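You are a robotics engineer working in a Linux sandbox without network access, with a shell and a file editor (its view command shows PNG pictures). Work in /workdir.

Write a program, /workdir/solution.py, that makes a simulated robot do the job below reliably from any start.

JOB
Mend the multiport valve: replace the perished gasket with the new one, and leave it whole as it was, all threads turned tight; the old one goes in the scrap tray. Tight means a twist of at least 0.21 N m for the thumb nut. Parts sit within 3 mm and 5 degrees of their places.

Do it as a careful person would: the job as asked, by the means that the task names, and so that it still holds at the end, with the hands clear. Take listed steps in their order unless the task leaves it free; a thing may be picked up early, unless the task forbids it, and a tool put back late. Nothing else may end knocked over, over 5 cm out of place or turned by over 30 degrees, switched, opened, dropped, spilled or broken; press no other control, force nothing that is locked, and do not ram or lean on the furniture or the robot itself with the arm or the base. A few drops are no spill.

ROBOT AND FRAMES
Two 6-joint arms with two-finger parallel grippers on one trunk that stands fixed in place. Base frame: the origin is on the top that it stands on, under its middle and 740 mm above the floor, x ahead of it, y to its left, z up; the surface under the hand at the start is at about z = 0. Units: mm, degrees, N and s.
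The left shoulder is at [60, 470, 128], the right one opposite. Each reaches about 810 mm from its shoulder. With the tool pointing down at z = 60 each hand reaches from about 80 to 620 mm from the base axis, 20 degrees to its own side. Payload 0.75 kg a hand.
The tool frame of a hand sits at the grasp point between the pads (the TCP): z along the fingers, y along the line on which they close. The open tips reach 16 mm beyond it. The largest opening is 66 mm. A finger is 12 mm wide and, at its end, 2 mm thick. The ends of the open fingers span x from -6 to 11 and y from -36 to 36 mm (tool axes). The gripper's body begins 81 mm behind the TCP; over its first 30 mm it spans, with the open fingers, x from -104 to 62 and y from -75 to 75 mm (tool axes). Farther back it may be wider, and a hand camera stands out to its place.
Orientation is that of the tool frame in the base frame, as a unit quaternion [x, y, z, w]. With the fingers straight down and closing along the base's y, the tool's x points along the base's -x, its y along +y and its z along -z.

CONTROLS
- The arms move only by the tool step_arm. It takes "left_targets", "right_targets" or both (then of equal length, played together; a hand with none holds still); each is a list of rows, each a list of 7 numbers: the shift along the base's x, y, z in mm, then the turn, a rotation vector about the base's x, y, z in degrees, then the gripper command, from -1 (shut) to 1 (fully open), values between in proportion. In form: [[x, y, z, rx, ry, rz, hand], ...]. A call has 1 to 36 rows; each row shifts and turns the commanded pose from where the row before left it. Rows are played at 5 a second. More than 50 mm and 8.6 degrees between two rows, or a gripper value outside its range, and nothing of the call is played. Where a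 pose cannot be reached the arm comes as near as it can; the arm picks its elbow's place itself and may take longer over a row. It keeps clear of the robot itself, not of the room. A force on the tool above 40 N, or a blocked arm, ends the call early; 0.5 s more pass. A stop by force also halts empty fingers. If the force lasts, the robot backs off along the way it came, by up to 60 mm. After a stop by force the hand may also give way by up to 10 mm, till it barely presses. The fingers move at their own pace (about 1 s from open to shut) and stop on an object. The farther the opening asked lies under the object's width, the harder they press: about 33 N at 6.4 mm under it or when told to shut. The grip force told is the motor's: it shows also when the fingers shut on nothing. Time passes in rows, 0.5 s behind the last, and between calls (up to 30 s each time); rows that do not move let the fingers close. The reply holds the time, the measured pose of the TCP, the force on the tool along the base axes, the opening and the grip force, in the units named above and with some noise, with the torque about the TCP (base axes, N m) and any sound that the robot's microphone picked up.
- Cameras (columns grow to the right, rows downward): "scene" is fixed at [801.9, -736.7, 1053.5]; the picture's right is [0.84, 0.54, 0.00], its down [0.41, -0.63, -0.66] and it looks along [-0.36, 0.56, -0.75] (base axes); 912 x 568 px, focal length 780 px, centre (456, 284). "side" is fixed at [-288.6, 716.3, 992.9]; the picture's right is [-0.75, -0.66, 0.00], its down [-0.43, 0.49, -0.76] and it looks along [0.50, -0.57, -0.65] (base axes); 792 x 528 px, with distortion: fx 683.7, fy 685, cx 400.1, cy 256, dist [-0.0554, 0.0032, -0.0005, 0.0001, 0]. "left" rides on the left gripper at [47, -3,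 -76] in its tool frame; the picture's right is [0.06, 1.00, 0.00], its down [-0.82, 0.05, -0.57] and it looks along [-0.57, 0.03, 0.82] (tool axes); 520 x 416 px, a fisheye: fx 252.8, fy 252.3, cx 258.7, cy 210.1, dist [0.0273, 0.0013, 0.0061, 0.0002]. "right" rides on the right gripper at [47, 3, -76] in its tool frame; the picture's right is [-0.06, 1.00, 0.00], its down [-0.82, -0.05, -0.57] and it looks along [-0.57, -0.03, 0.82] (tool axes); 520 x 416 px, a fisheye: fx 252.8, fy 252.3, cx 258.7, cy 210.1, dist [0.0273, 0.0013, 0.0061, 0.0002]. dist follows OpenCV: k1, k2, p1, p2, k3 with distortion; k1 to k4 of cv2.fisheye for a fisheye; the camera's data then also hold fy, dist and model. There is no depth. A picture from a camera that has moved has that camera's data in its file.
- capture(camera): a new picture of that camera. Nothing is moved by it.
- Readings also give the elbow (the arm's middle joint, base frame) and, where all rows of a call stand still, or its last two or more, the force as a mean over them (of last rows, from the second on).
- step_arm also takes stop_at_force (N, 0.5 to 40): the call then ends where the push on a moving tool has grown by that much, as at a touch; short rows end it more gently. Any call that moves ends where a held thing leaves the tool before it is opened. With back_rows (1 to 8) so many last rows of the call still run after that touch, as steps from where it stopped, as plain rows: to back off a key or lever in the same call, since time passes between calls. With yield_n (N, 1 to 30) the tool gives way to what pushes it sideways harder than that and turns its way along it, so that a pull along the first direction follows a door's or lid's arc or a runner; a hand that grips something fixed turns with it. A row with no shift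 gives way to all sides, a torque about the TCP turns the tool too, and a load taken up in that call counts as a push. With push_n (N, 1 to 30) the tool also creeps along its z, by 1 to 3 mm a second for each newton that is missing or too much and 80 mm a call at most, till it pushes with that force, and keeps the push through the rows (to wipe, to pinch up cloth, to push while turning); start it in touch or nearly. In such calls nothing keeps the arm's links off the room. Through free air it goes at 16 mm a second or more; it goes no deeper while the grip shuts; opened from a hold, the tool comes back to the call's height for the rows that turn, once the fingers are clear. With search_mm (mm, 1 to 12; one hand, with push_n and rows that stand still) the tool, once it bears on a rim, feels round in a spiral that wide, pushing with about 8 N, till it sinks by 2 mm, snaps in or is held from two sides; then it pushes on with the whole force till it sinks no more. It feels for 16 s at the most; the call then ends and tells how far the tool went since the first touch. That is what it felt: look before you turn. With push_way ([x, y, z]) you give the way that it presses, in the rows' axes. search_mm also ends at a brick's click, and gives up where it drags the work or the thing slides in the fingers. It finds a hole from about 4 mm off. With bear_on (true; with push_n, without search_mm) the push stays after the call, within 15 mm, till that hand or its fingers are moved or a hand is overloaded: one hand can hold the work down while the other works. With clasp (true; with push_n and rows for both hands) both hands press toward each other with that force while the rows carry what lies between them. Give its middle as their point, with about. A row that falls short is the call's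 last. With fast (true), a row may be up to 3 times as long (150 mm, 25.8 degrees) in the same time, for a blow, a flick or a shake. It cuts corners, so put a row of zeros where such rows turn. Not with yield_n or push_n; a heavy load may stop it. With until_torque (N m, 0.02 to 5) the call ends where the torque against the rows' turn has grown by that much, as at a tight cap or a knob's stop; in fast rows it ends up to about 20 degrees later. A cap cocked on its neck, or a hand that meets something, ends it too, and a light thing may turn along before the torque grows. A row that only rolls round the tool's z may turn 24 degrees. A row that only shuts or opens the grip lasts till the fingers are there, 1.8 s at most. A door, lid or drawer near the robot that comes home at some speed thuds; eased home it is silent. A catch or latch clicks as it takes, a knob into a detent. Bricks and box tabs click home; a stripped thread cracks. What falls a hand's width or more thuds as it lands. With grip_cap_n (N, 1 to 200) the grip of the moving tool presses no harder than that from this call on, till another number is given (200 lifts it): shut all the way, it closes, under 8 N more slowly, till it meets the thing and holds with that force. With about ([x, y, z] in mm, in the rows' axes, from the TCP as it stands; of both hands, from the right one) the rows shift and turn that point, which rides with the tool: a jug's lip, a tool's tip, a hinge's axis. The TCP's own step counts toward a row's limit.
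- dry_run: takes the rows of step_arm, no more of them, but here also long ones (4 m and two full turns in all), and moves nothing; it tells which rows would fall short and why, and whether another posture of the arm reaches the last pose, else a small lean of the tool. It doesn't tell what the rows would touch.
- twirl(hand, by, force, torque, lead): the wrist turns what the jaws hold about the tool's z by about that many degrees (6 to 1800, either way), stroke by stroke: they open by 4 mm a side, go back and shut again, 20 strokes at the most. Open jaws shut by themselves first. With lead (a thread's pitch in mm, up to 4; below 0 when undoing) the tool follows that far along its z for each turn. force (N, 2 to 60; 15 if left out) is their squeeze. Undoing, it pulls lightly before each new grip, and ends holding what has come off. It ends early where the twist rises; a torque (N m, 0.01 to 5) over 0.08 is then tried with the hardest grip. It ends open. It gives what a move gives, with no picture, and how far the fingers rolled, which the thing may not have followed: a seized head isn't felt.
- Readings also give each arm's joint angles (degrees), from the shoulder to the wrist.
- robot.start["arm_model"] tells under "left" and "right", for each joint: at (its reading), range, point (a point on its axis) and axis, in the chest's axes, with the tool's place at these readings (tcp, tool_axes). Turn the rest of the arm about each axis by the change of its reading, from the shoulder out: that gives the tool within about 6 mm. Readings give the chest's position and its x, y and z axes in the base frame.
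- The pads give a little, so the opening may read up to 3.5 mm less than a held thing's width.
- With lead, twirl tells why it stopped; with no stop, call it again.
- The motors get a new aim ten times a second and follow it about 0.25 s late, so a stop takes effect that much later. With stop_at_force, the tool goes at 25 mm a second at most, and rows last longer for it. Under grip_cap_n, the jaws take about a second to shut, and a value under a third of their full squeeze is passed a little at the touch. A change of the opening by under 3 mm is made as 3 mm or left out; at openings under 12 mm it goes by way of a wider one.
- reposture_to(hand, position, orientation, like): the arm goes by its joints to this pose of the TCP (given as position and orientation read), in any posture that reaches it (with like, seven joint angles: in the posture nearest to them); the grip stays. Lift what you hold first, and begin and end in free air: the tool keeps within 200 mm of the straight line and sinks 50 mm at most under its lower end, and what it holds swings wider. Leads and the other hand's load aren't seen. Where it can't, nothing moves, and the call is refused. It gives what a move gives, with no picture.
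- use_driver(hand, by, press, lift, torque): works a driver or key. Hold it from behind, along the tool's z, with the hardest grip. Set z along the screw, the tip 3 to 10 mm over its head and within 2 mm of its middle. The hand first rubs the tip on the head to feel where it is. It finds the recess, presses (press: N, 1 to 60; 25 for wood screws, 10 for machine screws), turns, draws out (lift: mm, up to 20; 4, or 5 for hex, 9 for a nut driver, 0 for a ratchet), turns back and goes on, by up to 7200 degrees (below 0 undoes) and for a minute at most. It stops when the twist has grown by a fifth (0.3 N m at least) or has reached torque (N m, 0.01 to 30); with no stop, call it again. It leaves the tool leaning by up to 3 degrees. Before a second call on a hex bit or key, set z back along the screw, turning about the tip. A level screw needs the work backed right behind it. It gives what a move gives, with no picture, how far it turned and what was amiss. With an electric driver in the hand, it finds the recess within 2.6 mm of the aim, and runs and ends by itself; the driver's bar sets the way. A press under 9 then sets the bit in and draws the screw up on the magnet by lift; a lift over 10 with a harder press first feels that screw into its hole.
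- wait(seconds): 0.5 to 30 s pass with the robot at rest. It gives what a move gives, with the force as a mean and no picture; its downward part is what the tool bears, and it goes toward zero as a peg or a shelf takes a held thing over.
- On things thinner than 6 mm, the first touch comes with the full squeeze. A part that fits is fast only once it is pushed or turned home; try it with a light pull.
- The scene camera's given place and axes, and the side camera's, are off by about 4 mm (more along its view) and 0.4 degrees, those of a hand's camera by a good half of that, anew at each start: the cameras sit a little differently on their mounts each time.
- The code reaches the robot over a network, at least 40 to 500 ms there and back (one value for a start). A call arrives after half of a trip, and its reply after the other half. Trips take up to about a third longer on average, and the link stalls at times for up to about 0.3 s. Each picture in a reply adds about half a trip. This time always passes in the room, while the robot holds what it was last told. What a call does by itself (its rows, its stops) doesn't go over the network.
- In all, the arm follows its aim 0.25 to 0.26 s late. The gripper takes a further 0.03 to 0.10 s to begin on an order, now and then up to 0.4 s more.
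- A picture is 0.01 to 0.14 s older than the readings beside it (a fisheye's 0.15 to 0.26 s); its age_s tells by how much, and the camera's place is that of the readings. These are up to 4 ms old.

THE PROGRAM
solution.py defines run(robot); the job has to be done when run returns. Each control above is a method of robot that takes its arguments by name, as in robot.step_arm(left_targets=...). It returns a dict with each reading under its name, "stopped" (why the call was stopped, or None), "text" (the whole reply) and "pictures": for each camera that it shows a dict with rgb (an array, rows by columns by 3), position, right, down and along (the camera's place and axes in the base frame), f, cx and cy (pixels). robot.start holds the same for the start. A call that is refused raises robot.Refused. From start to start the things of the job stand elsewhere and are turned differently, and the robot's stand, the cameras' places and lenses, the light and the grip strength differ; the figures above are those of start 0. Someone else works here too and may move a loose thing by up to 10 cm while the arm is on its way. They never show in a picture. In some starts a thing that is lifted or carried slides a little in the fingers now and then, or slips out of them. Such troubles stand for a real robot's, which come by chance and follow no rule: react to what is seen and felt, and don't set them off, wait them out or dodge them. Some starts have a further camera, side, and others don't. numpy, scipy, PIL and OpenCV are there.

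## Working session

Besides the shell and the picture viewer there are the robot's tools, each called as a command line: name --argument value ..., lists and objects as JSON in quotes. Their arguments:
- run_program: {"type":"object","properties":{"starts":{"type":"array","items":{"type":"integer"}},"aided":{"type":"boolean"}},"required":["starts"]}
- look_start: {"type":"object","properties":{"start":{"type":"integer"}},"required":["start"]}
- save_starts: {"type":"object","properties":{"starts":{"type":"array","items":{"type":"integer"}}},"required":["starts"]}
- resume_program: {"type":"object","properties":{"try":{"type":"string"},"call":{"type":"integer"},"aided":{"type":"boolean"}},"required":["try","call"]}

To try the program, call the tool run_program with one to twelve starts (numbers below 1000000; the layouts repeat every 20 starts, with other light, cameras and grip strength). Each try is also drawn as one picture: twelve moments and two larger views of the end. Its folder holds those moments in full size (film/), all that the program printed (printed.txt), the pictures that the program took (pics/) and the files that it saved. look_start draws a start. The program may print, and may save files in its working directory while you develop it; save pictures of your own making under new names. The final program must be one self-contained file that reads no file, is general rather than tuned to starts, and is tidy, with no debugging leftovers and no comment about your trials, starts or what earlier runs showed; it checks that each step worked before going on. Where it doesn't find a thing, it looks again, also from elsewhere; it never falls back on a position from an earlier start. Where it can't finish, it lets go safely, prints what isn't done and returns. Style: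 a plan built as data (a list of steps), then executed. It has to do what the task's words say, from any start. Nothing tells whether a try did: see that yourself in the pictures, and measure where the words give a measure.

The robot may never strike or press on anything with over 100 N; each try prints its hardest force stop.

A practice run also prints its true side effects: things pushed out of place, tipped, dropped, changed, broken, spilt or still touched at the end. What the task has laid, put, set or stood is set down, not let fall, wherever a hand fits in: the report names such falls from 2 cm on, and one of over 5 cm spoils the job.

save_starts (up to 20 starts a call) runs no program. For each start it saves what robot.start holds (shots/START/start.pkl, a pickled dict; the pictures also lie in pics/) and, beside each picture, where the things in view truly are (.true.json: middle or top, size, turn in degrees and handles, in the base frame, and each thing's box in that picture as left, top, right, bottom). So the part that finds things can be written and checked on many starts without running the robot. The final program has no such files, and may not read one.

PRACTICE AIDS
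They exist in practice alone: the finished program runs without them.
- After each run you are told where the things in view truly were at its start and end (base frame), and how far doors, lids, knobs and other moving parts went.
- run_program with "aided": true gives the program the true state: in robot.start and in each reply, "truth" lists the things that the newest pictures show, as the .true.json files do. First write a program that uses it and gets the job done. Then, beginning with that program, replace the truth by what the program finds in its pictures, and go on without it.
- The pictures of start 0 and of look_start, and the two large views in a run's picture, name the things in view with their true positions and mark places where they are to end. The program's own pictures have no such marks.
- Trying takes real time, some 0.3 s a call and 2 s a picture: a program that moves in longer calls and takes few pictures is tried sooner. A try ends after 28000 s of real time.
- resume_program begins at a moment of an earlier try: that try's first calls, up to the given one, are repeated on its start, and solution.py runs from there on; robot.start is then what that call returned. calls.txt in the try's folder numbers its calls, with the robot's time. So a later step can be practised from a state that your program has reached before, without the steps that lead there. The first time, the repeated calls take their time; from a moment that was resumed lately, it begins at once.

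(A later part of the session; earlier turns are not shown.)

```bash
cd /workdir; cat dev/room.py dev/parts.py
```

```text
from arm import *


# ---------------------------------------------------------------- planning

FINGER_CUTS = [(16, -1, 10.5, 2.5), (11, -3, 11, 4.5), (6, -5, 11.5, 6.5), (-6, -9, 13.5, 12), (-20, -14, 16, 18),
               (-35, -20, 19, 25), (-50, -25, 20, 32), (-66, -25, 22, 38)]  # z, x from and to, thickness
FINGER = np.array([(x, y, z) for z, x0, x1, thick in FINGER_CUTS for x in np.linspace(x0, x1, 3) for y in (0, thick)])
HOUSING = np.vstack([np.reshape(np.meshgrid(*(np.linspace(lo, hi, (hi - lo) // 26 + 2) for lo, hi in box)), (3, -1)).T
                     for box in [((-30, 25), (-75, 75), (-111, -81)), ((-104, -30), (-25, 25), (-140, -90)),
                                 ((30, 62), (-12, 12), (-105, -70)), ((-30, 30), (-30, 30), (-230, -130))]])
LEANS = [(0, 8, -8), (15, -15), (22, -22), (30, -30), (38, -38), (46, -46)]
RISES = (0, 35, 75, 130, 200)
FAR = 60.0


def hand_at(gap):
    """Points on the hand, in the tool frame."""
    finger = FINGER + [0, gap / 2, 0]
    return np.vstack([finger, finger * [1, -1, 1], HOUSING])


MARGINS = np.interp(-hand_at(0)[:, 2], [-16, 10, 80], [0.5, 3, 10])


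def grasps(kind, T, lean):
    """The tool's poses, leant this far from the vertical, on a thing that has the pose T; in the thing's frame."""
    hand, found = hand_at(kind.opening), []
    for grip in kind.grips:
        up = (T @ grip)[2, :3]
        slant = np.degrees(np.arctan2(up[0], up[2])) if up[2] < 0.9 else 0.0
        tool = T @ grip @ leaning(slant + lean, kind.pad, 3.0)
        rise = max(0.05 * abs(lean), 2.5 - apply(tool, hand)[:, 2].min())
        grasp = inv(T) @ raised(tool, rise)
        if (up[2] > 0.9 or abs(up[1]) < 0.2) and rise < 6 and (distance(kind.solids, apply(grasp, hand)) > MARGINS).all():
            found.append(grasp)
    return found


@dataclass(eq=False)
class Part:
    """A thing in the room. Its state is fixed, seated, loose, astray, held or lost."""
    name: str
    T: np.ndarray
    state: str
    turns: float = 0.0  # how far a nut is from tight

    def __post_init__(self):
        self.kind = KINDS[self.name]


class Room:
    """Where everything is, and the grasps and ways that keep clear of it."""

    def __init__(self, arms):
        self.arms, self.floor = arms, Floor()
        self.parts = {name: Part(name, flat(300, 300 if name == "new gasket" else -300), "lost") for name in KINDS}
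        self.parts["robot"] = Part("robot", np.eye(4), "fixed")

    def standing(self, *but):
        return [part for part in self.parts.values() if part.state not in ("held", "lost") and part not in but]

    def space(self, points, but=None, far=FAR):
        """How far each point is from the standing things, far at the most."""
        space = np.full(len(points), far)
        for part in self.standing(but):
            local = apply(inv(part.T), points)
            near = np.linalg.norm(local, axis=1) < part.kind.size + far
            if near.any():
                space[near] = np.minimum(space[near], distance(part.kind.solids, local[near]))
        return space

    def clearance(self, T, gap, but=None, arm=None):
        """How much room the hand has to spare at a pose, with the arm's load if an arm is given."""
        points, margins = hand_at(gap), MARGINS
        if arm and arm.load:
            load = apply(arm.hold, arm.load.kind.shell[::2])
            points, margins = np.vstack([points, load]), np.r_[margins, np.zeros(len(load))]
        points = apply(T, points)
        return float((np.minimum(self.space(points, but), points[:, 2]) - margins).min())

    def reach(self, arm, part, T, slack=1.0):
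        """Joint angles over the tool pose T, if the hand can get down to the part from there; else None."""
        low = arm.solve(T, None, slack) if T[2, 2] < -0.55 else None
        high = None if low is None else arm.solve(raised(T, part.kind.lift), low, slack - 0.3)
        if high is None or min(self.clearance(raised(T, z), part.kind.opening, part) for z in (0, 20)) < 5 * (slack - 1):
            return None
        return high

    def deliver(self, arm, part, grasp, goals, slack=1.0):
        """Of groups of goals for a part, the best in the first group that this grasp reaches, and the joints over it."""
        for group in goals:
            options = [(goal, self.reach(arm, part, goal @ grasp, slack)) for goal in group]
            options = [option for option in options if option[1] is not None]
            if options:
                return min(options, key=lambda option: effort(option[1]))
        return None

    def choose(self, part, goals):
        """The arm and the least leaning grasp that take a part to one of the arm's goals, and the joints over it."""
        goals = {arm: goals(arm) for arm in self.arms}
        for leans in LEANS:
            options = [(arm, grasp, self.reach(arm, part, part.T @ grasp), abs(lean))
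                       for lean in leans for grasp in grasps(part.kind, part.T, lean) for arm in self.arms]
            for arm, grasp, q, _ in sorted((o for o in options if o[2] is not None), key=lambda o: effort(o[2]) + 3 * o[3]):
                if self.deliver(arm, part, grasp, goals[arm]):
                    return arm, grasp, q
        return None

    def spots(self, part, rest, arm, count=10):
        """Groups of poses on free, bare table where the arm can lay a part down, the nearest to the valve first."""
        radius = np.hypot(*apply(rest, part.kind.shell)[:, :2].T).max()
        places = np.array([arm.shoulder * [1, 1, 0] + polar(reach, arm.outward * bearing)
                           for reach in range(240, 520, 20) for bearing in range(-72, 20, 3)])
        disc = np.array([polar(r, a) for r in np.linspace(0.3, 1, 4) * (radius + 15) for a in range(0, 360, 20)])
        spare = self.space(places + [0, 0, 8], part, radius + 60.0) - radius
        cost = np.linalg.norm(places - self.parts["body"].T[:3, 3], axis=1) - 3 * spare
        cramped = self.space(places + [0, 0, 180], part, 140.0) < 135
        cost[cramped | (spare < 30) | (np.abs(places[:, 1]) + radius > 580)] = np.inf
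        cost[self.floor.at(self.floor.bare > 0.45, places[:, None] + disc).mean(1) < 0.9] = np.inf
        groups = []
        while len(groups) < count and np.isfinite(cost.min()):
            place = places[cost.argmin()]
            groups.append([flat(*place, yaw) @ rest for yaw in range(0, 360, 45)])
            cost[np.linalg.norm(places - place, axis=1) < 45] = np.inf
        return groups

    def vantage(self, arm, point, away, roll=0.0):
        """Joint angles at which the tool points at a place from that far away; or None."""
        for lean in (0, 15, -15, 30, -30, 45, -45):
            poses = [flat(*point, yaw) @ leaning(lean, away) for yaw in range(0, 360, 20)]
            options = [(arm.solve(T, None, 1.0), T) for T in poses]
            for q, T in sorted((o for o in options if o[0] is not None), key=lambda o: abs(o[0][5] - roll)):
                if self.clearance(T, OPEN, None, arm) > 20:
                    return q
        return None

    def sweep(self, nut, seat):
        """The arm, grasp and range of yaws of the strokes that turn a nut best."""
        options = []
        for lean in (0, 12, -12, 20, -20, 28, -28, 36, -36, 44, -44):
            grasp = nut.kind.grips[0] @ leaning(lean, nut.kind.pad)
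            for arm in self.arms:
                poses = [seat @ flat(0, 0, 0, yaw) @ grasp for yaw in range(0, 360, 10)]
                q, first = None, 0
                for k, T in enumerate(poses * 2):
                    q = arm.solve(raised(T, THREAD), q, 0.9)
                    if q is None or self.clearance(T, nut.kind.opening, nut) < 0:
                        q, first = None, k + 1
                    elif k - first >= 4:
                        options.append((10 * (k - first) + 0.1 * q[2], arm, grasp, (10 * first, 10 * k)))
            if any(option[0] > 110 for option in options):
                break
        return max(options, key=lambda option: option[0])[1:] if options else None

    def walk(self, arm, corners, wanted):
        """Joint angles, row by row, through the corners, slow where there is little room; None if there is too little.

        Near its two ends the way may be as narrow as they are.
        """
        path, corners = [arm.q], list(corners)
        ends = [(arm.true(q)[:3, 3], self.clearance(arm.true(q), arm.gap, None, arm)) for q in (arm.q, corners[-1])]
        while corners and len(path) < 200:
            here, J = arm.true(path[-1]), arm.chain(path[-1])[1]
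            room, aways = self.clearance(here, arm.gap, None, arm), [norm(here[:3, 3] - end) for end, _ in ends]
            if room < min(wanted, *(least - 3 + 0.1 * away for away, (_, least) in zip(aways, ends))):
                return None
            ahead, pace = corners[0] - path[-1], np.clip(min(room, 10 + 0.6 * min(aways)), 8, 42)
            rows = max(norm(J[:3] @ ahead) / pace, norm(J[3:] @ ahead) / 8)
            step = ahead / rows if rows > 1 else corners.pop(0) - path[-1]
            if np.abs(step).max() > 1e-6:
                path.append(path[-1] + step)
        return None if corners else path[1:] or path

    def route(self, arm, goal):
        """The lowest free way to the joint angles of the goal."""
        ups, downs = ({rise: arm.lifted(q, rise) for rise in RISES} for q in (arm.q, goal))
        for wanted in (18, 8):
            for up, down in sorted(((a, b) for a in RISES for b in RISES), key=sum):
                path = self.walk(arm, [ups[up], downs[down], goal], wanted)
                if path:
                    return path
        raise Trouble(f"no free way for the {arm.side} arm")


def effort(q):
    """How awkward a posture is: a straight elbow and a wound wrist count against it."""
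    return 0.5 * abs(q[5]) + 0.5 * abs(q[3]) - min(q[2], 80)
from hand import *


# ---------------------------------------------------------------- the things of the job
# Each model has its origin on its axis, at its underside; the arrows and the lever point along -x.

STUDS = [polar(84, angle) for angle in (0, 115, -115)]
SPOKES = [flat(0, 0, 0, 72 * k) for k in range(5)]
EARS = [flat(0, 0, 0, angle) for angle in (0, 115, -115)]
PORTS = [flat(0, 0, 34, angle) @ pose(R=turn("y", 90)) for angle in (0, 90, -90)]


def arrow(tip, base, half_width, z):
    return prism("red", [(-tip, 0), (-base, -half_width), (-base, half_width)], z, z + 0.1)


def wheel(paint):
    return ([tube(paint, 52.0, 0, 8, bore=46.4)] + [block(paint, (12, 47), (-2.6, 2.6), (0, 8), f) for f in SPOKES]
            + [tube(paint, 12.9, 0, 8, bore=7.0)])


BODY = ([block("plate", (-84.7, 84.7), (-84.7, 84.7), (0, 4.2)), tube("beige", 59, 4.2, 67.5, bore=45.2)]
        + [tube("beige", 21.5, 50, 98.7, bore=17, frame=f) for f in PORTS]
        + [tube("black", 25.2, 85.7, 97.8, bore=21, frame=f) for f in PORTS]
        + [tube("beige", 11.0, 65.7, 75, (84, 0), frame=f) for f in EARS]
        + [block("beige", (55, 84), (-10.9, 10.9), (65.7, 75), f) for f in EARS]
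        + [tube("steel", 2.3, 75, 93, (84, 0), frame=f) for f in EARS]
        + [tube("beige", 63.8, 67.5, 75, bore=52.8)])
CHAMBERS = ([tube("pit", 45.1, 20, 68, bore=44.9, edges=False), tube("pit", 45, 20, 30, edges=False),
             tube("beige", 52.8, 68, 69, bore=45), arrow(62.5, 54.6, 4.8, 75)]
            + [block("beige", (10, 46), (-3.5, 3.5), (68.7, 69), f) for f in SPOKES]
            + [block("pit", (10, 45), (-3.5, 3.5), (30, 68.7), f, edges=False) for f in SPOKES]
            + [tube("pit", 13.1, 30, 68.7, edges=False), tube("beige", 13.1, 68.7, 69), tube("steel", 5.5, 69, 81.4)])
COVER = ([tube("black", 10.9, 0, 5.6, (84, 0), 4.0, f) for f in EARS]
         + [block("black", (55, 78.5), (-8.8, 8.8), (0, 5.6), f) for f in EARS]
         + [tube("black", 62.9, 0, 5.6, bore=54), tube("black", 57.4, 5.6, 32, bore=9.6),
            tube("black", 19.5, 32, 49.6, bore=9.6)])
ROTOR = [tube("white", 50.2, 0, 7.8), arrow(45, 21.5, 10.9, 7.8), arrow(5.6, -3.9, 4.2, 66), tube("white", 8.9, 7.8, 66)]
NUT = [tube("brass", 9.0, 0, 3.3), tube("brass", 5.9, 3.3, 31.3), tube("blue", 14.3, 31.3, 46)]
LEVER = [block("red", (-65.1, 0), (-7.7, 7.7), (7, 17.5)), tube("red", 14.95, 0.8, 18.7)]
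CARD = [tube("card", 62, 0, 3, edges=False)]
TRAY = ([block("red", (far - 2.5, far), (-half, half), (4, 32), flat(0, 0, 0, 45 * k))
         for k, (far, half) in enumerate([(78.5, 71.5), (106.0, 5.0)] * 4)]
        + [block("red", (-75, 75), (-75, 75), (0, 4), edges=False)])
LEAFLET = [block("paper", (-96, 96), (-210, 210), (0, 2)),
           block("paper", (0, 3), (-210, 210), (0, 304), pose((-96, 0, 2), turn("y", 30)))]
ROBOT = [tube("black", 55, 0, 90), tube("black", 30, 90, 700)] + [tube("black", 105, 0, 100, (60, y)) for y in (470, -470)]


@dataclass(eq=False)
class Kind:
    """A kind of thing: how it looks, how the hand takes it and how it goes into its seat."""
    solids: list
    paints: tuple = ()        # the colours by which it is found
    period: float = 360.0     # the turn after which it looks the same; 0 if it is round
    sketch: list = None       # a plainer model to find it by
    rests: tuple = (np.eye(4),)  # the ways in which it can lie on the table
    packing: list = None      # what it comes on, 12 mm over the table
    grips: list = ()          # where the middle of the pads goes, with the heading of the hand
    pad: float = 0.0          # how far ahead of the TCP that middle is
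    width: float = 0.0        # the fingers' gap when they hold it
    opening: float = 0.0      # the fingers' gap round it
    mouths: tuple = ()        # the heights over its seat at which it enters something
    lift: float = 40.0        # how far it is lifted to come clear of its seat

    def __post_init__(self):
        self.shell = outline([(*solid[:4], True) for solid in self.solids], np.array([0, 0, 2e4]), 9.0)[0]
        self.size = float(np.linalg.norm(self.shell, axis=1).max())

    def middle(self, T):
        """The base's axes at the middle of a thing that has the pose T, in the thing's frame."""
        return pose((0, 0, self.shell[:, 2].mean()), T[:3, :3].T)


def all_round(height):
    return [flat(0, 0, height, heading) for heading in range(0, 360, 15)]


def gasket(paint, packing=None):
    return Kind(wheel(paint), (paint,), 72.0, packing=packing, pad=13.5, width=4.2, opening=18.0,
                grips=[f @ flat(25, 0, 6, heading) for f in SPOKES for heading in (0, 180)], mouths=(14, 6))


SEATS = {"lever": flat(0, 0, 129), "cover": flat(0, 0, 75), "rotor": flat(0, 0, 77),
         "old gasket": flat(0, 0, 69), "new gasket": flat(0, 0, 69),
         **{f"nut {k + 1}": flat(*stud[:2], 81) for k, stud in enumerate(STUDS)}}
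THREAD = 6.0  # the height, and the number of turns, between a nut that rests on its stud and a tight one
NUTS = [name for name in SEATS if name.startswith("nut")]
KINDS = {
    "lever": Kind(LEVER, ("red",), rests=(pose((0, 0, -0.3), turn("y", -3.5)),), pad=7.5, width=28.9, opening=46.0,
                  grips=[flat(0, 0, 12.5, a + b) for a in (0, 180) for b in (0, 20, -20)], mouths=(14,)),
    "cover": Kind(COVER, ("black",), grips=all_round(42), pad=9, width=39.4, opening=56.0, mouths=(42, 18), lift=85.0),
    "rotor": Kind(ROTOR, ("white", "red"), grips=all_round(58), pad=8, width=17.0, opening=36.0, mouths=(6,)),
    "old gasket": gasket("worn"),
    "new gasket": gasket("black", CARD),
    **dict.fromkeys(NUTS, Kind(NUT, ("blue", "brass"), 0.0, grips=all_round(39), pad=6.5, width=27.3, opening=42.0,
                               rests=(np.eye(4), pose((0, 0, 8.9), turn("y", 80.4)), pose((0, 0, 46), turn("y", 180))),
                               mouths=(6,))),
    "card": Kind(CARD),
    "tray": Kind(TRAY, ("red",), 90.0, [block("red", (-80, 80), (-80, 80), (0, 18))]),
    "leaflet": Kind(LEAFLET),
    "robot": Kind(ROBOT),
    "body": Kind(BODY + CHAMBERS),
}
VALVE = Kind(BODY + [s for name in ["cover", *NUTS, "lever"] for s in placed(KINDS[name].solids, SEATS[name])],
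             ("blue", "red", "black"))
```

```bash
cd /workdir; cat dev/arm.py dev/find.py dev/devrun.py dev/mk.sh; cat dev/build.py
```

```text
from find import *


# ---------------------------------------------------------------- arms

JOINTS = [0, 1, 3, 4, 5, 6]
PLAY = np.array([0.14, 0.74, 0.46, 0.14, 0.23, 0.19])  # degrees that friction lets each joint trail its command
SAG = np.array([0.0, 0.12, 0.08, 0.04, 0.0, 0.0])      # each joint's give, by its lever under the hand's weight
SLACK = np.array([1.5, 3.0, 6.0, 5.0, 5.0, 5.0])       # degrees that plans keep away from the joints' limits
SWING = 76.5                                           # beyond this the first joint meets the trunk
STRETCH = 26.0                                         # the elbow is too straight for fine work under this angle
DOWN = pose(R=np.diag([-1.0, 1.0, -1.0]))
OPEN = 66.0


class Trouble(Exception):
    """A step did not go as planned."""


def heading(T):
    """The yaw of a tool pose, told by the line on which the fingers close."""
    return float(np.degrees(np.arctan2(-T[0, 1], T[1, 1])))


def gap_between(A, B):
    """The shift and turn, along the base's axes, that lead from A to B."""
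    return twist(pose(B[:3, 3] - A[:3, 3], B[:3, :3] @ A[:3, :3].T))


def between(A, B, share):
    step = nudge(gap_between(A, B) * share)
    return pose(A[:3, 3] + step[:3, 3], step[:3, :3] @ A[:3, :3])


def leaning(lean, ahead, aside=0.0):
    """The tool's pose, leant about its closing line, when its point (aside, 0, ahead) is at the origin."""
    return pose(R=turn("y", lean)) @ DOWN @ pose((-aside, 0, -ahead))


class Arm:
    """One arm: its kinematics, the error of its readings as learnt from pictures, and its moves."""

    def __init__(self, robot, side):
        self.robot, self.side = robot, side
        model = robot.start["arm_model"][side]
        chest = pose(robot.start["chest position"])
        self.zero, self.limits = np.array(model["at"])[JOINTS], np.array(model["range"])[JOINTS] + [2.0, -2.0]
        self.limits[0, 1] = SWING
        self.axes = np.array(model["axis"], float)[JOINTS]
        self.axes /= np.linalg.norm(self.axes, axis=1)[:, None]
        self.points = apply(chest, np.array(model["point"])[JOINTS])
        self.tool = chest @ pose(model["tcp"], Rotation.from_matrix(np.array(model["tool_axes"]).T).as_matrix())
        self.shoulder, self.outward = self.points[1], np.sign(self.points[1][1])
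        self.wrist = apply(inv(self.tool), self.points[4])
        self.length = norm(self.points[2] - self.points[1]) + norm(self.points[4] - self.points[2])
        self.error = np.zeros(12)
        self.covariance = np.diag(np.array([1.0, 1.0, 1.0, 3.0, 3.0, 3.0, 14.0, 14.0, 4.0, 0.7, 0.7, 2.0]) ** 2)
        self.mount = mount_of(side)
        self.lag, self.opening, self.told = np.zeros(6), OPEN, OPEN
        self.load, self.hold, self.heard = None, None, ""
        self.read(robot.start)

    def read(self, reply):
        self.q = np.array(reply[self.side + "_joint angles"], float)[JOINTS]
        T, J = self.chain(self.q)
        miss = np.array(reply[self.side + "_position"]) - T[:3, 3]
        self.q += np.clip(J[:3].T @ np.linalg.solve(J[:3] @ J[:3].T + 30 * np.eye(3), miss), -0.05, 0.05)
        self.gap = reply[self.side + "_finger_gap"]
        self.wrist_torque = float(np.array(reply[self.side + "_torque"]) @ T[:3, 2])
        self.heard += str(reply.get("heard", ""))
        self.reply = reply  # DEV

    # -- kinematics

    def chain(self, q):
        """The tool's pose at these joint angles, as the robot reads it, and its Jacobian per degree."""
        T, axes, points = np.eye(4), np.zeros((6, 3)), np.zeros((6, 3))
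        for j, (axis, point) in enumerate(zip(self.axes, self.points)):
            axes[j], points[j] = T[:3, :3] @ axis, T[:3, :3] @ point + T[:3, 3]
            R = cv2.Rodrigues(axis * np.radians(q[j] - self.zero[j]))[0]
            T = T @ pose(point - R @ point, R)
        T = T @ self.tool
        return T, np.vstack([np.radians(np.cross(axes, T[:3, 3] - points).T), axes.T])

    def stand(self, error):
        """The error of the arm's stand, as a pose."""
        return pose(self.points[0]) @ nudge(error[6:]) @ pose(-self.points[0])

    def true(self, q, error=None):
        error = self.error if error is None else error
        return self.stand(error) @ self.chain(q + error[:6])[0]

    @property
    def T(self):
        return self.true(self.q)

    def learn(self, T, covariance):
        """Take in that the tool is truly at T; the covariance is along the tool's axes."""
        here = self.T
        H = np.array([twist(inv(here) @ self.true(self.q, self.error + 0.01 * e)) for e in np.eye(12)]).T / 0.01
        self.covariance += np.diag(np.array([0, 0, 0, 0.04, 0.04, 0.04, 0.2, 0.2, 0.2, 0, 0, 0]) ** 2)
        noise = 2 * covariance + np.diag(np.array([0.15, 0.15, 0.15, 0.05, 0.05, 0.05]) ** 2)
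        gain = self.covariance @ H.T @ np.linalg.inv(H @ self.covariance @ H.T + noise)
        self.error += gain @ twist(inv(here) @ T)
        self.covariance = (np.eye(12) - gain @ H) @ self.covariance

    def solve(self, T, near=None, slack=0.0):
        """Joint angles that put the tool truly at T, going on from those given as near; or None."""
        goal = inv(self.stand(self.error)) @ T
        out, was = apply(goal, self.wrist) - self.shoulder, self.points[4] - self.shoulder
        bearing = np.degrees(np.arctan2(out[1], out[0]) - np.arctan2(was[1], was[0]))
        swing = self.zero[0] + bearing * self.axes[0, 2]
        if norm(out) > self.length or swing - self.error[0] > SWING + 0.5:
            return None
        if near is None:
            q = np.array([swing, 10.0, 70.0, 0.0, 90.0, 0.0])
            now, J = self.chain(q)
            q[5] = wrap(heading(goal) - heading(now)) * np.sign(J[5, 5])
        else:
            q = near + self.error[:6]
        for _ in range(25):
            now, J = self.chain(q)
            miss = gap_between(now, goal)
            if np.abs(miss).max() < 0.005:
                bent, q = q[2] > STRETCH + 16 * slack, q - self.error[:6]
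                q[5] = wrap(q[5]) if near is None else q[5]
                inside = (q > self.limits[:, 0] + slack * SLACK) & (q < self.limits[:, 1] - slack * SLACK)
                return q if bent and inside.all() else None
            step = np.linalg.solve(J.T @ J + 1e-4 * np.eye(6), J.T @ miss)
            q = q + step / max(1.0, np.abs(step).max() / 25)
            q[2] = max(q[2], STRETCH - 10)
        return None

    def lifted(self, q, height):
        """Joint angles straight over those given; where that is out of reach, with the shoulder raised instead."""
        above = self.solve(raised(self.true(q), height), q, 0.5) if height else q
        swung = q + height / 8 * np.array([0, -1, 0, 0, np.cos(np.radians(q[3])), 0])
        return np.clip(swung, *self.limits.T) if above is None else above

    def trace(self, poses):
        """Joint angles through these poses, one after the other."""
        path = [self.q]
        for T in poses:
            path.append(self.solve(T, path[-1], -0.3))
            if path[-1] is None:
                raise Trouble(f"the {self.side} hand cannot reach {np.round(T[:3, 3])}")
        return path[1:]

    def line(self, goal, pace):
        """Joint angles along the straight line to the goal, pace mm a row."""
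        here, step = self.T, gap_between(self.T, goal)
        count = int(max(norm(step[:3]) / pace, norm(step[3:]) / np.clip(pace / 2, 1, 7.5))) + 1
        return self.trace([between(here, goal, (k + 1) / count) for k in range(count)])

    # -- moves

    def command(self, q):
        """The commanded pose under which the arm hangs at these joint angles."""
        return self.chain(q + SAG * self.chain(q)[1][2])[0]

    def play(self, steps, **options):
        """Play rows; a change of the opening comes first, in a row of its own."""
        steps = [np.zeros(6)] * (self.opening != self.told) + list(steps)
        rows, self.told = [[*(float(x) for x in step), self.opening / 33 - 1] for step in steps], self.opening
        reply = self.robot.step_arm(**{self.side + "_targets": rows}, **options)
        self.read(reply)
        if reply["stopped"]:
            self.lag = np.clip(-SAG * self.chain(self.q)[1][2], -PLAY, PLAY)
            if not options.keys() & {"until_torque", "search_mm", "stop_at_force"}:
                raise Trouble(reply["stopped"])
        return reply["stopped"]

    def follow(self, path, rest=0, touching=False, **options):
        """Lead the joints along a path, commanding each beyond its friction's play.

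        What is left between command and arm counts as a press if the hand is touching, else as the arm's own error.
        """
        q, lag, steps, marks = self.q, self.lag, [], []
        aim = self.command(q + lag)
        first = np.clip(lag + 12 * (path[0] - q), -PLAY, PLAY)
        if np.abs(first - lag).max() > 0.3 and not touching:
            path = [q] + list(path)
        for goal in path:
            lag = np.clip(lag + 12 * (goal - q), -PLAY, PLAY) if goal is not q else lag + 0.85 * (first - lag)
            q, before = goal, aim
            aim = self.command(q + lag)
            step = gap_between(before, aim)
            parts = int(max(norm(step[:3]) / 49, norm(step[3:]) / 8.5)) + 1
            steps += [step / parts] * parts
            marks += [q + lag] * parts
        steps += [np.zeros(6)] * rest
        marks += marks[-1:] * rest
        for k in range(0, len(steps), 35):
            before = self.q
            if self.play(steps[k:k + 35], **options):
                return True
            self.lag = marks[k:k + 35][-1] - self.q
            if not touching:
                self.lag = np.clip(self.lag, -PLAY, PLAY)
                self.lag += 0.5 * (np.abs(self.q - before) > 0.15) * (lag - self.lag)
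        return False

    def move(self, goal, pace=8.0, rest=2, touching=False):
        self.follow(self.line(goal, pace), rest, touching)

    def settle(self, goal, aside, up, point=(0, 0, 0)):
        """Correct what friction has left over on the way to a pose, till a point of the tool is this near to it."""
        for _ in range(4):
            d = gap_between(self.T @ pose(point), goal @ pose(point))
            if norm(d[:2]) < aside and abs(d[2]) < up and norm(d[3:]) < 0.5 + 0.5 * aside:
                break
            self.move(goal)

    def press(self, force, rows, **options):
        """Push down with a force. The call that ends it with a stop brings the command back to the arm."""
        if not self.play([np.zeros(6)] * rows, push_n=force, push_way=[0, 0, -1], **options):
            self.play([np.array([0, 0, -1.0, 0, 0, 0])] * 6, stop_at_force=0.5)

    def relax(self):
        """Take the command back to where the arm is, so that it presses on nothing."""
        self.play([gap_between(self.command(self.q + self.lag), self.command(self.q))])
        self.lag = np.zeros(6)

    def grip(self, opening, cap=200.0):
        self.opening = opening
        self.play([np.zeros(6)], grip_cap_n=cap)

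    def view(self):
        """A new picture of the hand's camera, placed where the camera is thought to be."""
        view = View(self.robot.capture(camera=self.side)["pictures"][self.side])
        view.T = self.T @ self.mount
        hide_fingers(view, self.mount, self.gap)
        return view
from parts import *


# ---------------------------------------------------------------- finding things by their colours

BENCH = np.array([[-40.0, 720.0], [-600.0, 600.0]])
TRIED = []  # DEV
RIVALS = ("table", "black", "blue", "red", "card")


def grid(bounds, cell, z=0.0):
    x, y = np.meshgrid(*(np.arange(lo, hi, cell) for lo, hi in bounds))
    return np.stack([x, y, np.full_like(x, z)], -1)


def likeness(view):
    """For each pixel, how likely each paint is, once the table has been made grey."""
    if view.likeness is None:
        uv = view.project(grid(BENCH, 8.0).reshape(-1, 3))
        seen = view.colours(uv[view.shows(uv)])
        tones = tone(seen)
        grey = seen[(np.abs(tones[:, 1:]).max(1) < 0.3) & (tones[:, 0] > 4.3)]
        gain = COLOURS[0] / np.median(grey, 0) if len(grey) > 20 else 1.0
        tones = tone(cv2.GaussianBlur(view.rgb, (0, 0), 0.7) * gain).astype(np.float32)
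        odds = {}
        for name, paint in zip(PAINTS, tone(COLOURS) * [1, 0.85, 0.85] - [0.04, 0, 0]):
            spread = np.r_[0.22, np.full(2, 0.04 + 0.28 * norm(paint[1:]))]
            odds[name] = np.exp(-0.5 * (((tones - paint) / spread).astype(np.float32) ** 2).sum(2))
        rivals = sum(odds[name] for name in RIVALS) + 0.01
        view.likeness = {name: odd / (rivals + odd * (name not in RIVALS)) for name, odd in odds.items()}
    return view.likeness


def plan_view(view, image, points, unseen):
    """What a picture-sized map holds at a grid of points."""
    local = apply(inv(view.T), points.reshape(-1, 3))
    uv = view.pixels(local).reshape(*points.shape[:2], 2)
    ahead = local[:, 2].reshape(points.shape[:2]) > 5
    return np.where(view.shows(uv) & ahead, view.colours(uv, image), unseen).astype(np.float32)


def stencils(solids, paints):
    """A model from above: the size of a cell, and for each telling paint and level a stencil that sums to zero."""
    eye = np.array([0, 0, 2e4])
    corners = outline(solids, eye, 10.0)[0]
    radius, height = np.hypot(*corners[:, :2].T).max(), corners[:, 2].max()
    cell, margin = max(2.0, radius / 32), 6 + 0.1 * radius
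    half = int((radius + margin) / cell + 1) * cell
    cells = grid([(-half, half + 1)] * 2, cell)
    rays = cells.reshape(-1, 3) - eye
    rays /= np.linalg.norm(rays, axis=1)[:, None]
    far, paint, _ = cast(solids, eye, rays)
    z, paint = (eye[2] + far * rays[:, 2]).reshape(cells.shape[:2]), paint.reshape(cells.shape[:2])
    level, found = np.round(z / max(10.0, height / 6)), []
    around = cv2.getStructuringElement(cv2.MORPH_ELLIPSE, (2 * int(margin / cell) + 1,) * 2)
    paints = [name for name in paints if (paint == PAINTS.index(name)).any()]
    for name in paints:
        mine = paint == PAINTS.index(name)
        parts = [mine & (level == k) for k in np.unique(level[mine])]
        parts = [part for part in parts if part.sum() > 0.1 * mine.sum()]
        for part in parts:
            beside = (cv2.dilate(part.astype(np.uint8), around) > 0) & ~mine
            stencil = part / part.sum() - beside / max(beside.sum(), 1)
            share = part.sum() / sum(p.sum() for p in parts) / len(paints)
            found.append((name, z[part].mean(), (share * stencil).astype(np.float32)))
    return cell, found


def candidates(view, solids, paints, turns, bounds, count=3):
    """The upright poses, best first, at which a model's colours show in a view, with their scores."""
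    cell, parts = stencils(solids, paints)
    size = len(parts[0][2])
    bounds = np.array(bounds) + np.array([-0.5, 0.5]) * size * cell
    maps = [plan_view(view, likeness(view)[name], grid(bounds, cell, z), 0.2) for name, z, _ in parts]
    best, yaws = np.zeros_like(maps[0]), np.zeros_like(maps[0])
    for yaw in turns:
        M = cv2.getRotationMatrix2D(((size - 1) / 2,) * 2, -yaw, 1.0)
        score = sum(cv2.filter2D(image, -1, cv2.warpAffine(stencil, M, (size, size)))
                    for image, (_, _, stencil) in zip(maps, parts))
        yaws[score > best] = yaw
        best = np.maximum(best, score)
    rim, found = size // 2, []
    best[:rim], best[-rim:], best[:, :rim], best[:, -rim:] = 0, 0, 0, 0
    for _ in range(count):
        _, score, _, (i, j) = cv2.minMaxLoc(best)
        found.append((flat(*(bounds[:, 0] + [i * cell, j * cell]), 0, yaws[j, i]), score))
        cv2.circle(best, (i, j), size // 4, 0, -1)
    return found


def guesses(view, kind, bounds, level=0.0, count=3):
    """The poses, with their scores, at which a thing of this kind may lie on a level."""
    found = []
    for rest in kind.rests:
        period = kind.period if abs(rest[2, 2]) > 0.999 else 360
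        solids = placed(kind.sketch or kind.solids, raised(rest, level))
        found += [(T @ raised(rest, level), score)
                  for T, score in candidates(view, solids, kind.paints, np.arange(0, period or 1, 9.0), bounds, count)]
    return [guess for guess in found if guess[1] > 0.17]


def find(view, kind, guessed, others=(), taken=()):
    """Of the guesses, the thing whose edges a view shows best, away from the places taken; or None."""
    found = []
    for T, score in guessed:
        height = apply(T, kind.shell)[:, 2].min()
        doubt = [7, 7, 2, 1, 1, 6] if height < 20 else [7, 7, 5, 5, 5, 6]
        thing = Thing(kind.solids, T, doubt, pivot=kind.middle(T))
        packing = [Thing(kind.packing, flat(*T[:2, 3]), None, False)] if kind.packing and 6 < height < 20 else []
        fit(view, [thing, *others, *packing], None, (10, 6, 4, 2.5, 2))
        thing.score = score  # DEV
        TRIED.append(thing)  # DEV
        if thing.seen >= 20 and thing.support > 0.5 and all(norm((thing.T - place)[:3, 3]) > 18 for place in taken):
            found.append((thing.support + 0.5 * score, thing))
    return max(found, key=lambda pair: pair[0])[1] if found else None


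class Floor:
    """Which parts of the table the pictures have shown bare, and which like paper."""
    CELL = 5.0
    BOUNDS = np.array([[-100.0, 900.0], [-700.0, 700.0]])

    def __init__(self):
        self.points = grid(self.BOUNDS, self.CELL)
        self.bare, self.paper = np.zeros((2, *self.points.shape[:2]), np.float32)

    def add(self, view):
        maps = likeness(view)
        self.bare = np.maximum(self.bare, plan_view(view, maps["table"] * (1 - maps["paper"]), self.points, 0))
        self.paper = np.maximum(self.paper, plan_view(view, maps["paper"], self.points, 0))

    def at(self, image, points):
        i, j = np.round((points[..., :2] - self.BOUNDS[:, 0]) / self.CELL).astype(int).T
        return image[np.clip(j, 0, image.shape[0] - 1), np.clip(i, 0, image.shape[1] - 1)].T

    def leaflet(self):
        """Where a sheet of the leaflet's width stands facing the robot, with bare table before and beside it."""
        image = cv2.GaussianBlur(self.paper * (1 - self.bare) - self.bare, (0, 0), 1.0)
        front, side = np.linspace(-195, 195, 14), np.linspace(-85, -35, 4)
        rims = [np.array([(-96 + d, y, 0) for y in front] + [(x, s * (210 - d), 0) for x in side for s in (1, -1)])
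                for d in (10, -14)]
        places, best = grid([(250, 760), (-300, 300)], self.CELL).reshape(-1, 1, 3), (0.0, None)
        for yaw in np.arange(-45, 46, 3.0):
            inner, outer = (self.at(image, places + rim @ turn("z", yaw).T).mean(1) for rim in rims)
            k = (inner - outer).argmax()
            best = max(best, (inner[k] - outer[k], flat(*places[k, 0], yaw)), key=lambda pair: pair[0])
        self.score = best[0]  # DEV
        return best[1] if best[0] > 0.45 else None


# DEV runner
import time as _time, copy as _copy
TRUE = {'lever': ('selector lever', (-26, 0, 10)), 'cover': ('valve cover', (18, 0, 25)), 'rotor': ('valve rotor', (0, 0, 33)),
        'old gasket': ('perished gasket', (0, 0, 4)), 'new gasket': ('new gasket', (0, 0, 4)), 'tray': ('scrap tray', (0, 0, 16)),
        'leaflet': ('leaflet', (0, 0, 133)), **{n: ('thumb nut', (0, 0, 23)) for n in NUTS}}
_ROBOT = None
def truth_of(part, T=None):
    if not _ROBOT.truth or part.name not in TRUE: return ''
    name, off = TRUE[part.name]; T = part.T if T is None else T; c = apply(T, off)
    ts = sorted((t for t in _ROBOT.truth if t['name'] == name), key=lambda t: norm(np.array(t['centre']) - c))
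    if not ts: return 'unseen'
    t = ts[0]; return f"true {[int(x) for x in t['centre']]} y{wrap(t['yaw'] + 90):.0f} t{t['tilt']} err {c - np.array(t['centre'])}"
def _n(): return f'#{_ROBOT.n + BASE} t={_ROBOT.time:.0f}'
_VIEWS = {}
def note_view(job, arm):
    _VIEWS[_ROBOT.n + BASE] = dict(side=arm.side, T=arm.T, mount=arm.mount, gap=arm.gap, load=arm.load.name if arm.load else None, parts={n: (p.T.copy(), p.state) for n, p in job.parts.items()})
def note_look(job, arm, things, shift, before, target):
    say(_n(), 'look', arm.side, 'arm', twist(inv(before) @ arm.T), ' '.join(f'{p.name}:{t.seen}/{t.support:.2f}' for p, t in things.items() if t.seen or p in (target, arm.load)))
    for p in (target, arm.load):
        if p in things: say('      ', p.name, 'moved', twist(inv(p.T) @ shift @ things[p].T), 'at', (shift @ things[p].T)[:3, 3], f'y{yaw_of(things[p].T):.0f} t{tilt_of(things[p].T):.1f}', truth_of(p, shift @ things[p].T))
def note_spot(job, part, thing):
    say(_n(), 'spot', part.name, *((thing.T[:3, 3], f'y{yaw_of(thing.T):.0f} t{tilt_of(thing.T):.0f}', thing.seen, thing.support, thing.score, truth_of(part, thing.T)) if thing else ('none',)))
def note_arm(job, arm, what, part):
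    say(_n(), what, part.name, arm.side, 'T', arm.T[:3, 3], f'head {heading(arm.T):.0f} lean {180 - tilt_of(arm.T):.0f}', 'q', arm.q.round(0), 'gap', arm.gap)
def note_sink(job, arm, goal, height):
    d = arm.T @ arm.hold
    say(_n(), f'   sink {height:.1f}', d[:3, 3] - goal[:3, 3], 'F', arm.reply[arm.side + '_force'])
def note_swing(sp, shut, stopped):
    a = sp.arm
    say(_n(), f'   swing {"shut" if shut else "open"} yaw {sp.yaw:.0f} turns {sp.nut.turns:.2f} tq {-a.wrist_torque:.2f}', 'off', gap_between(a.T @ pose((0, 0, 6.5)), sp.pose(sp.yaw, sp.nut.turns) @ pose((0, 0, 6.5))), 'gap', a.gap, 'F', a.reply[a.side + '_force'], 'STOP' if stopped else '')
def _freeze(m):
    d = dict(busy=m.busy.side if m.busy else None, floor=(m.room.floor.bare.astype(np.float16), m.room.floor.paper.astype(np.float16)),
             parts={n: {k: v for k, v in p.__dict__.items() if k != 'kind'} for n, p in m.parts.items()},
             arms=[{k: (v.name if k == 'load' and v else v) for k, v in a.__dict__.items() if k not in ('robot', 'reply')} for a in m.arms])
    return _copy.deepcopy(d)
def _thaw(robot, d):
    m = Mechanic.__new__(Mechanic); m.robot = robot; m.arms = []
    for ad in d['arms']:
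        a = Arm.__new__(Arm); a.__dict__.update(ad); a.robot = robot; m.arms.append(a)
        if 'left_position' in robot.start: a.read(robot.start)
    m.room = Room(m.arms); m.parts = m.room.parts; m.body = m.parts['body']
    m.room.floor.bare, m.room.floor.paper = (x.astype(np.float32) for x in d['floor'])
    for n, pd in d['parts'].items(): m.parts[n].__dict__.update(pd)
    for a in m.arms: a.load = m.parts[a.load] if a.load else None
    m.busy = next((a for a in m.arms if a.side == d['busy']), None)
    return m
def print(*a): say('PRINT', *a); _builtins.print(*a)
BASE = 0
def run(robot):
    global _ROBOT, BASE
    watchdog(LIMIT); robot = _ROBOT = Spy(robot); states, first, t0 = {}, 0, _time.time()
    try:
        if RESUME:
            states = _pickle.load(open(f'/workdir/runs/{RESUME[0]}/state.pkl', 'rb')); first = RESUME[1]
            BASE = states[first]['call']; m = _thaw(robot, states[first]); states = {k: v for k, v in states.items() if isinstance(k, int) and k <= first}
        else: m = Mechanic(robot)
        for k in range(first, min(LAST + 1, len(PLAN))):
            states[k] = dict(_freeze(m), call=robot.n + BASE); step = PLAN[k]
            say(f'==== step {k} {step[0].__name__} {step[1:]} {_n()} real {_time.time() - t0:.0f} cpu {_time.process_time():.0f}')
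            if not m.attempt(*step):
                m.give_up(); print('Not done from step', k); break
            if k == 0: say('V', m.body.T[:3, 3], yaw_of(m.body.T), 'leaflet', m.parts['leaflet'].state, m.room.floor.score, yaw_of(m.parts['leaflet'].T), truth_of(m.parts['leaflet']), [a.error for a in m.arms])
        else:
            states[k + 1] = dict(_freeze(m), call=robot.n + BASE); print('reached the end', _n(), f'real {_time.time() - t0:.0f}')
    except BaseException:
        say(_tb.format_exc()); _builtins.print('CRASH')
    finally:
        _signal.alarm(0); states['end'] = dict(_freeze(m), call=robot.n + BASE); states['views'] = _VIEWS; dump(robot, states)
#!/bin/bash
# usage: mk.sh LAST [RUN STEP]
cd /workdir
R=None; [ -n "$2" ] && R="('$2', $3)"
echo "RESUME, LAST, LIMIT = $R, $1, ${LIMIT:-4000}" > dev/cfg.py
python3 dev/build.py geom solid fit hand parts find arm room job harness cfg devrun && python3 -c "import solution"
[ -n "$2" ] && python3 -c "import pickle; print('call', pickle.load(open('/workdir/runs/$2/state.pkl','rb'))[$3]['call'])"
true
import sys,re
mods=sys.argv[1:]; out=[]
for k,m in enumerate(mods):
    s=open(f'/workdir/dev/{m}.py').read()
    s=re.sub(r'^from (geom|solid|fit|hand|arm|model\w*|parts|find|room|job) import \*\n','',s,flags=re.M)
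    out.append(s.strip('\n'))
open('/workdir/solution.py','w').write('\n\n\n'.join(out)+'\n')
```

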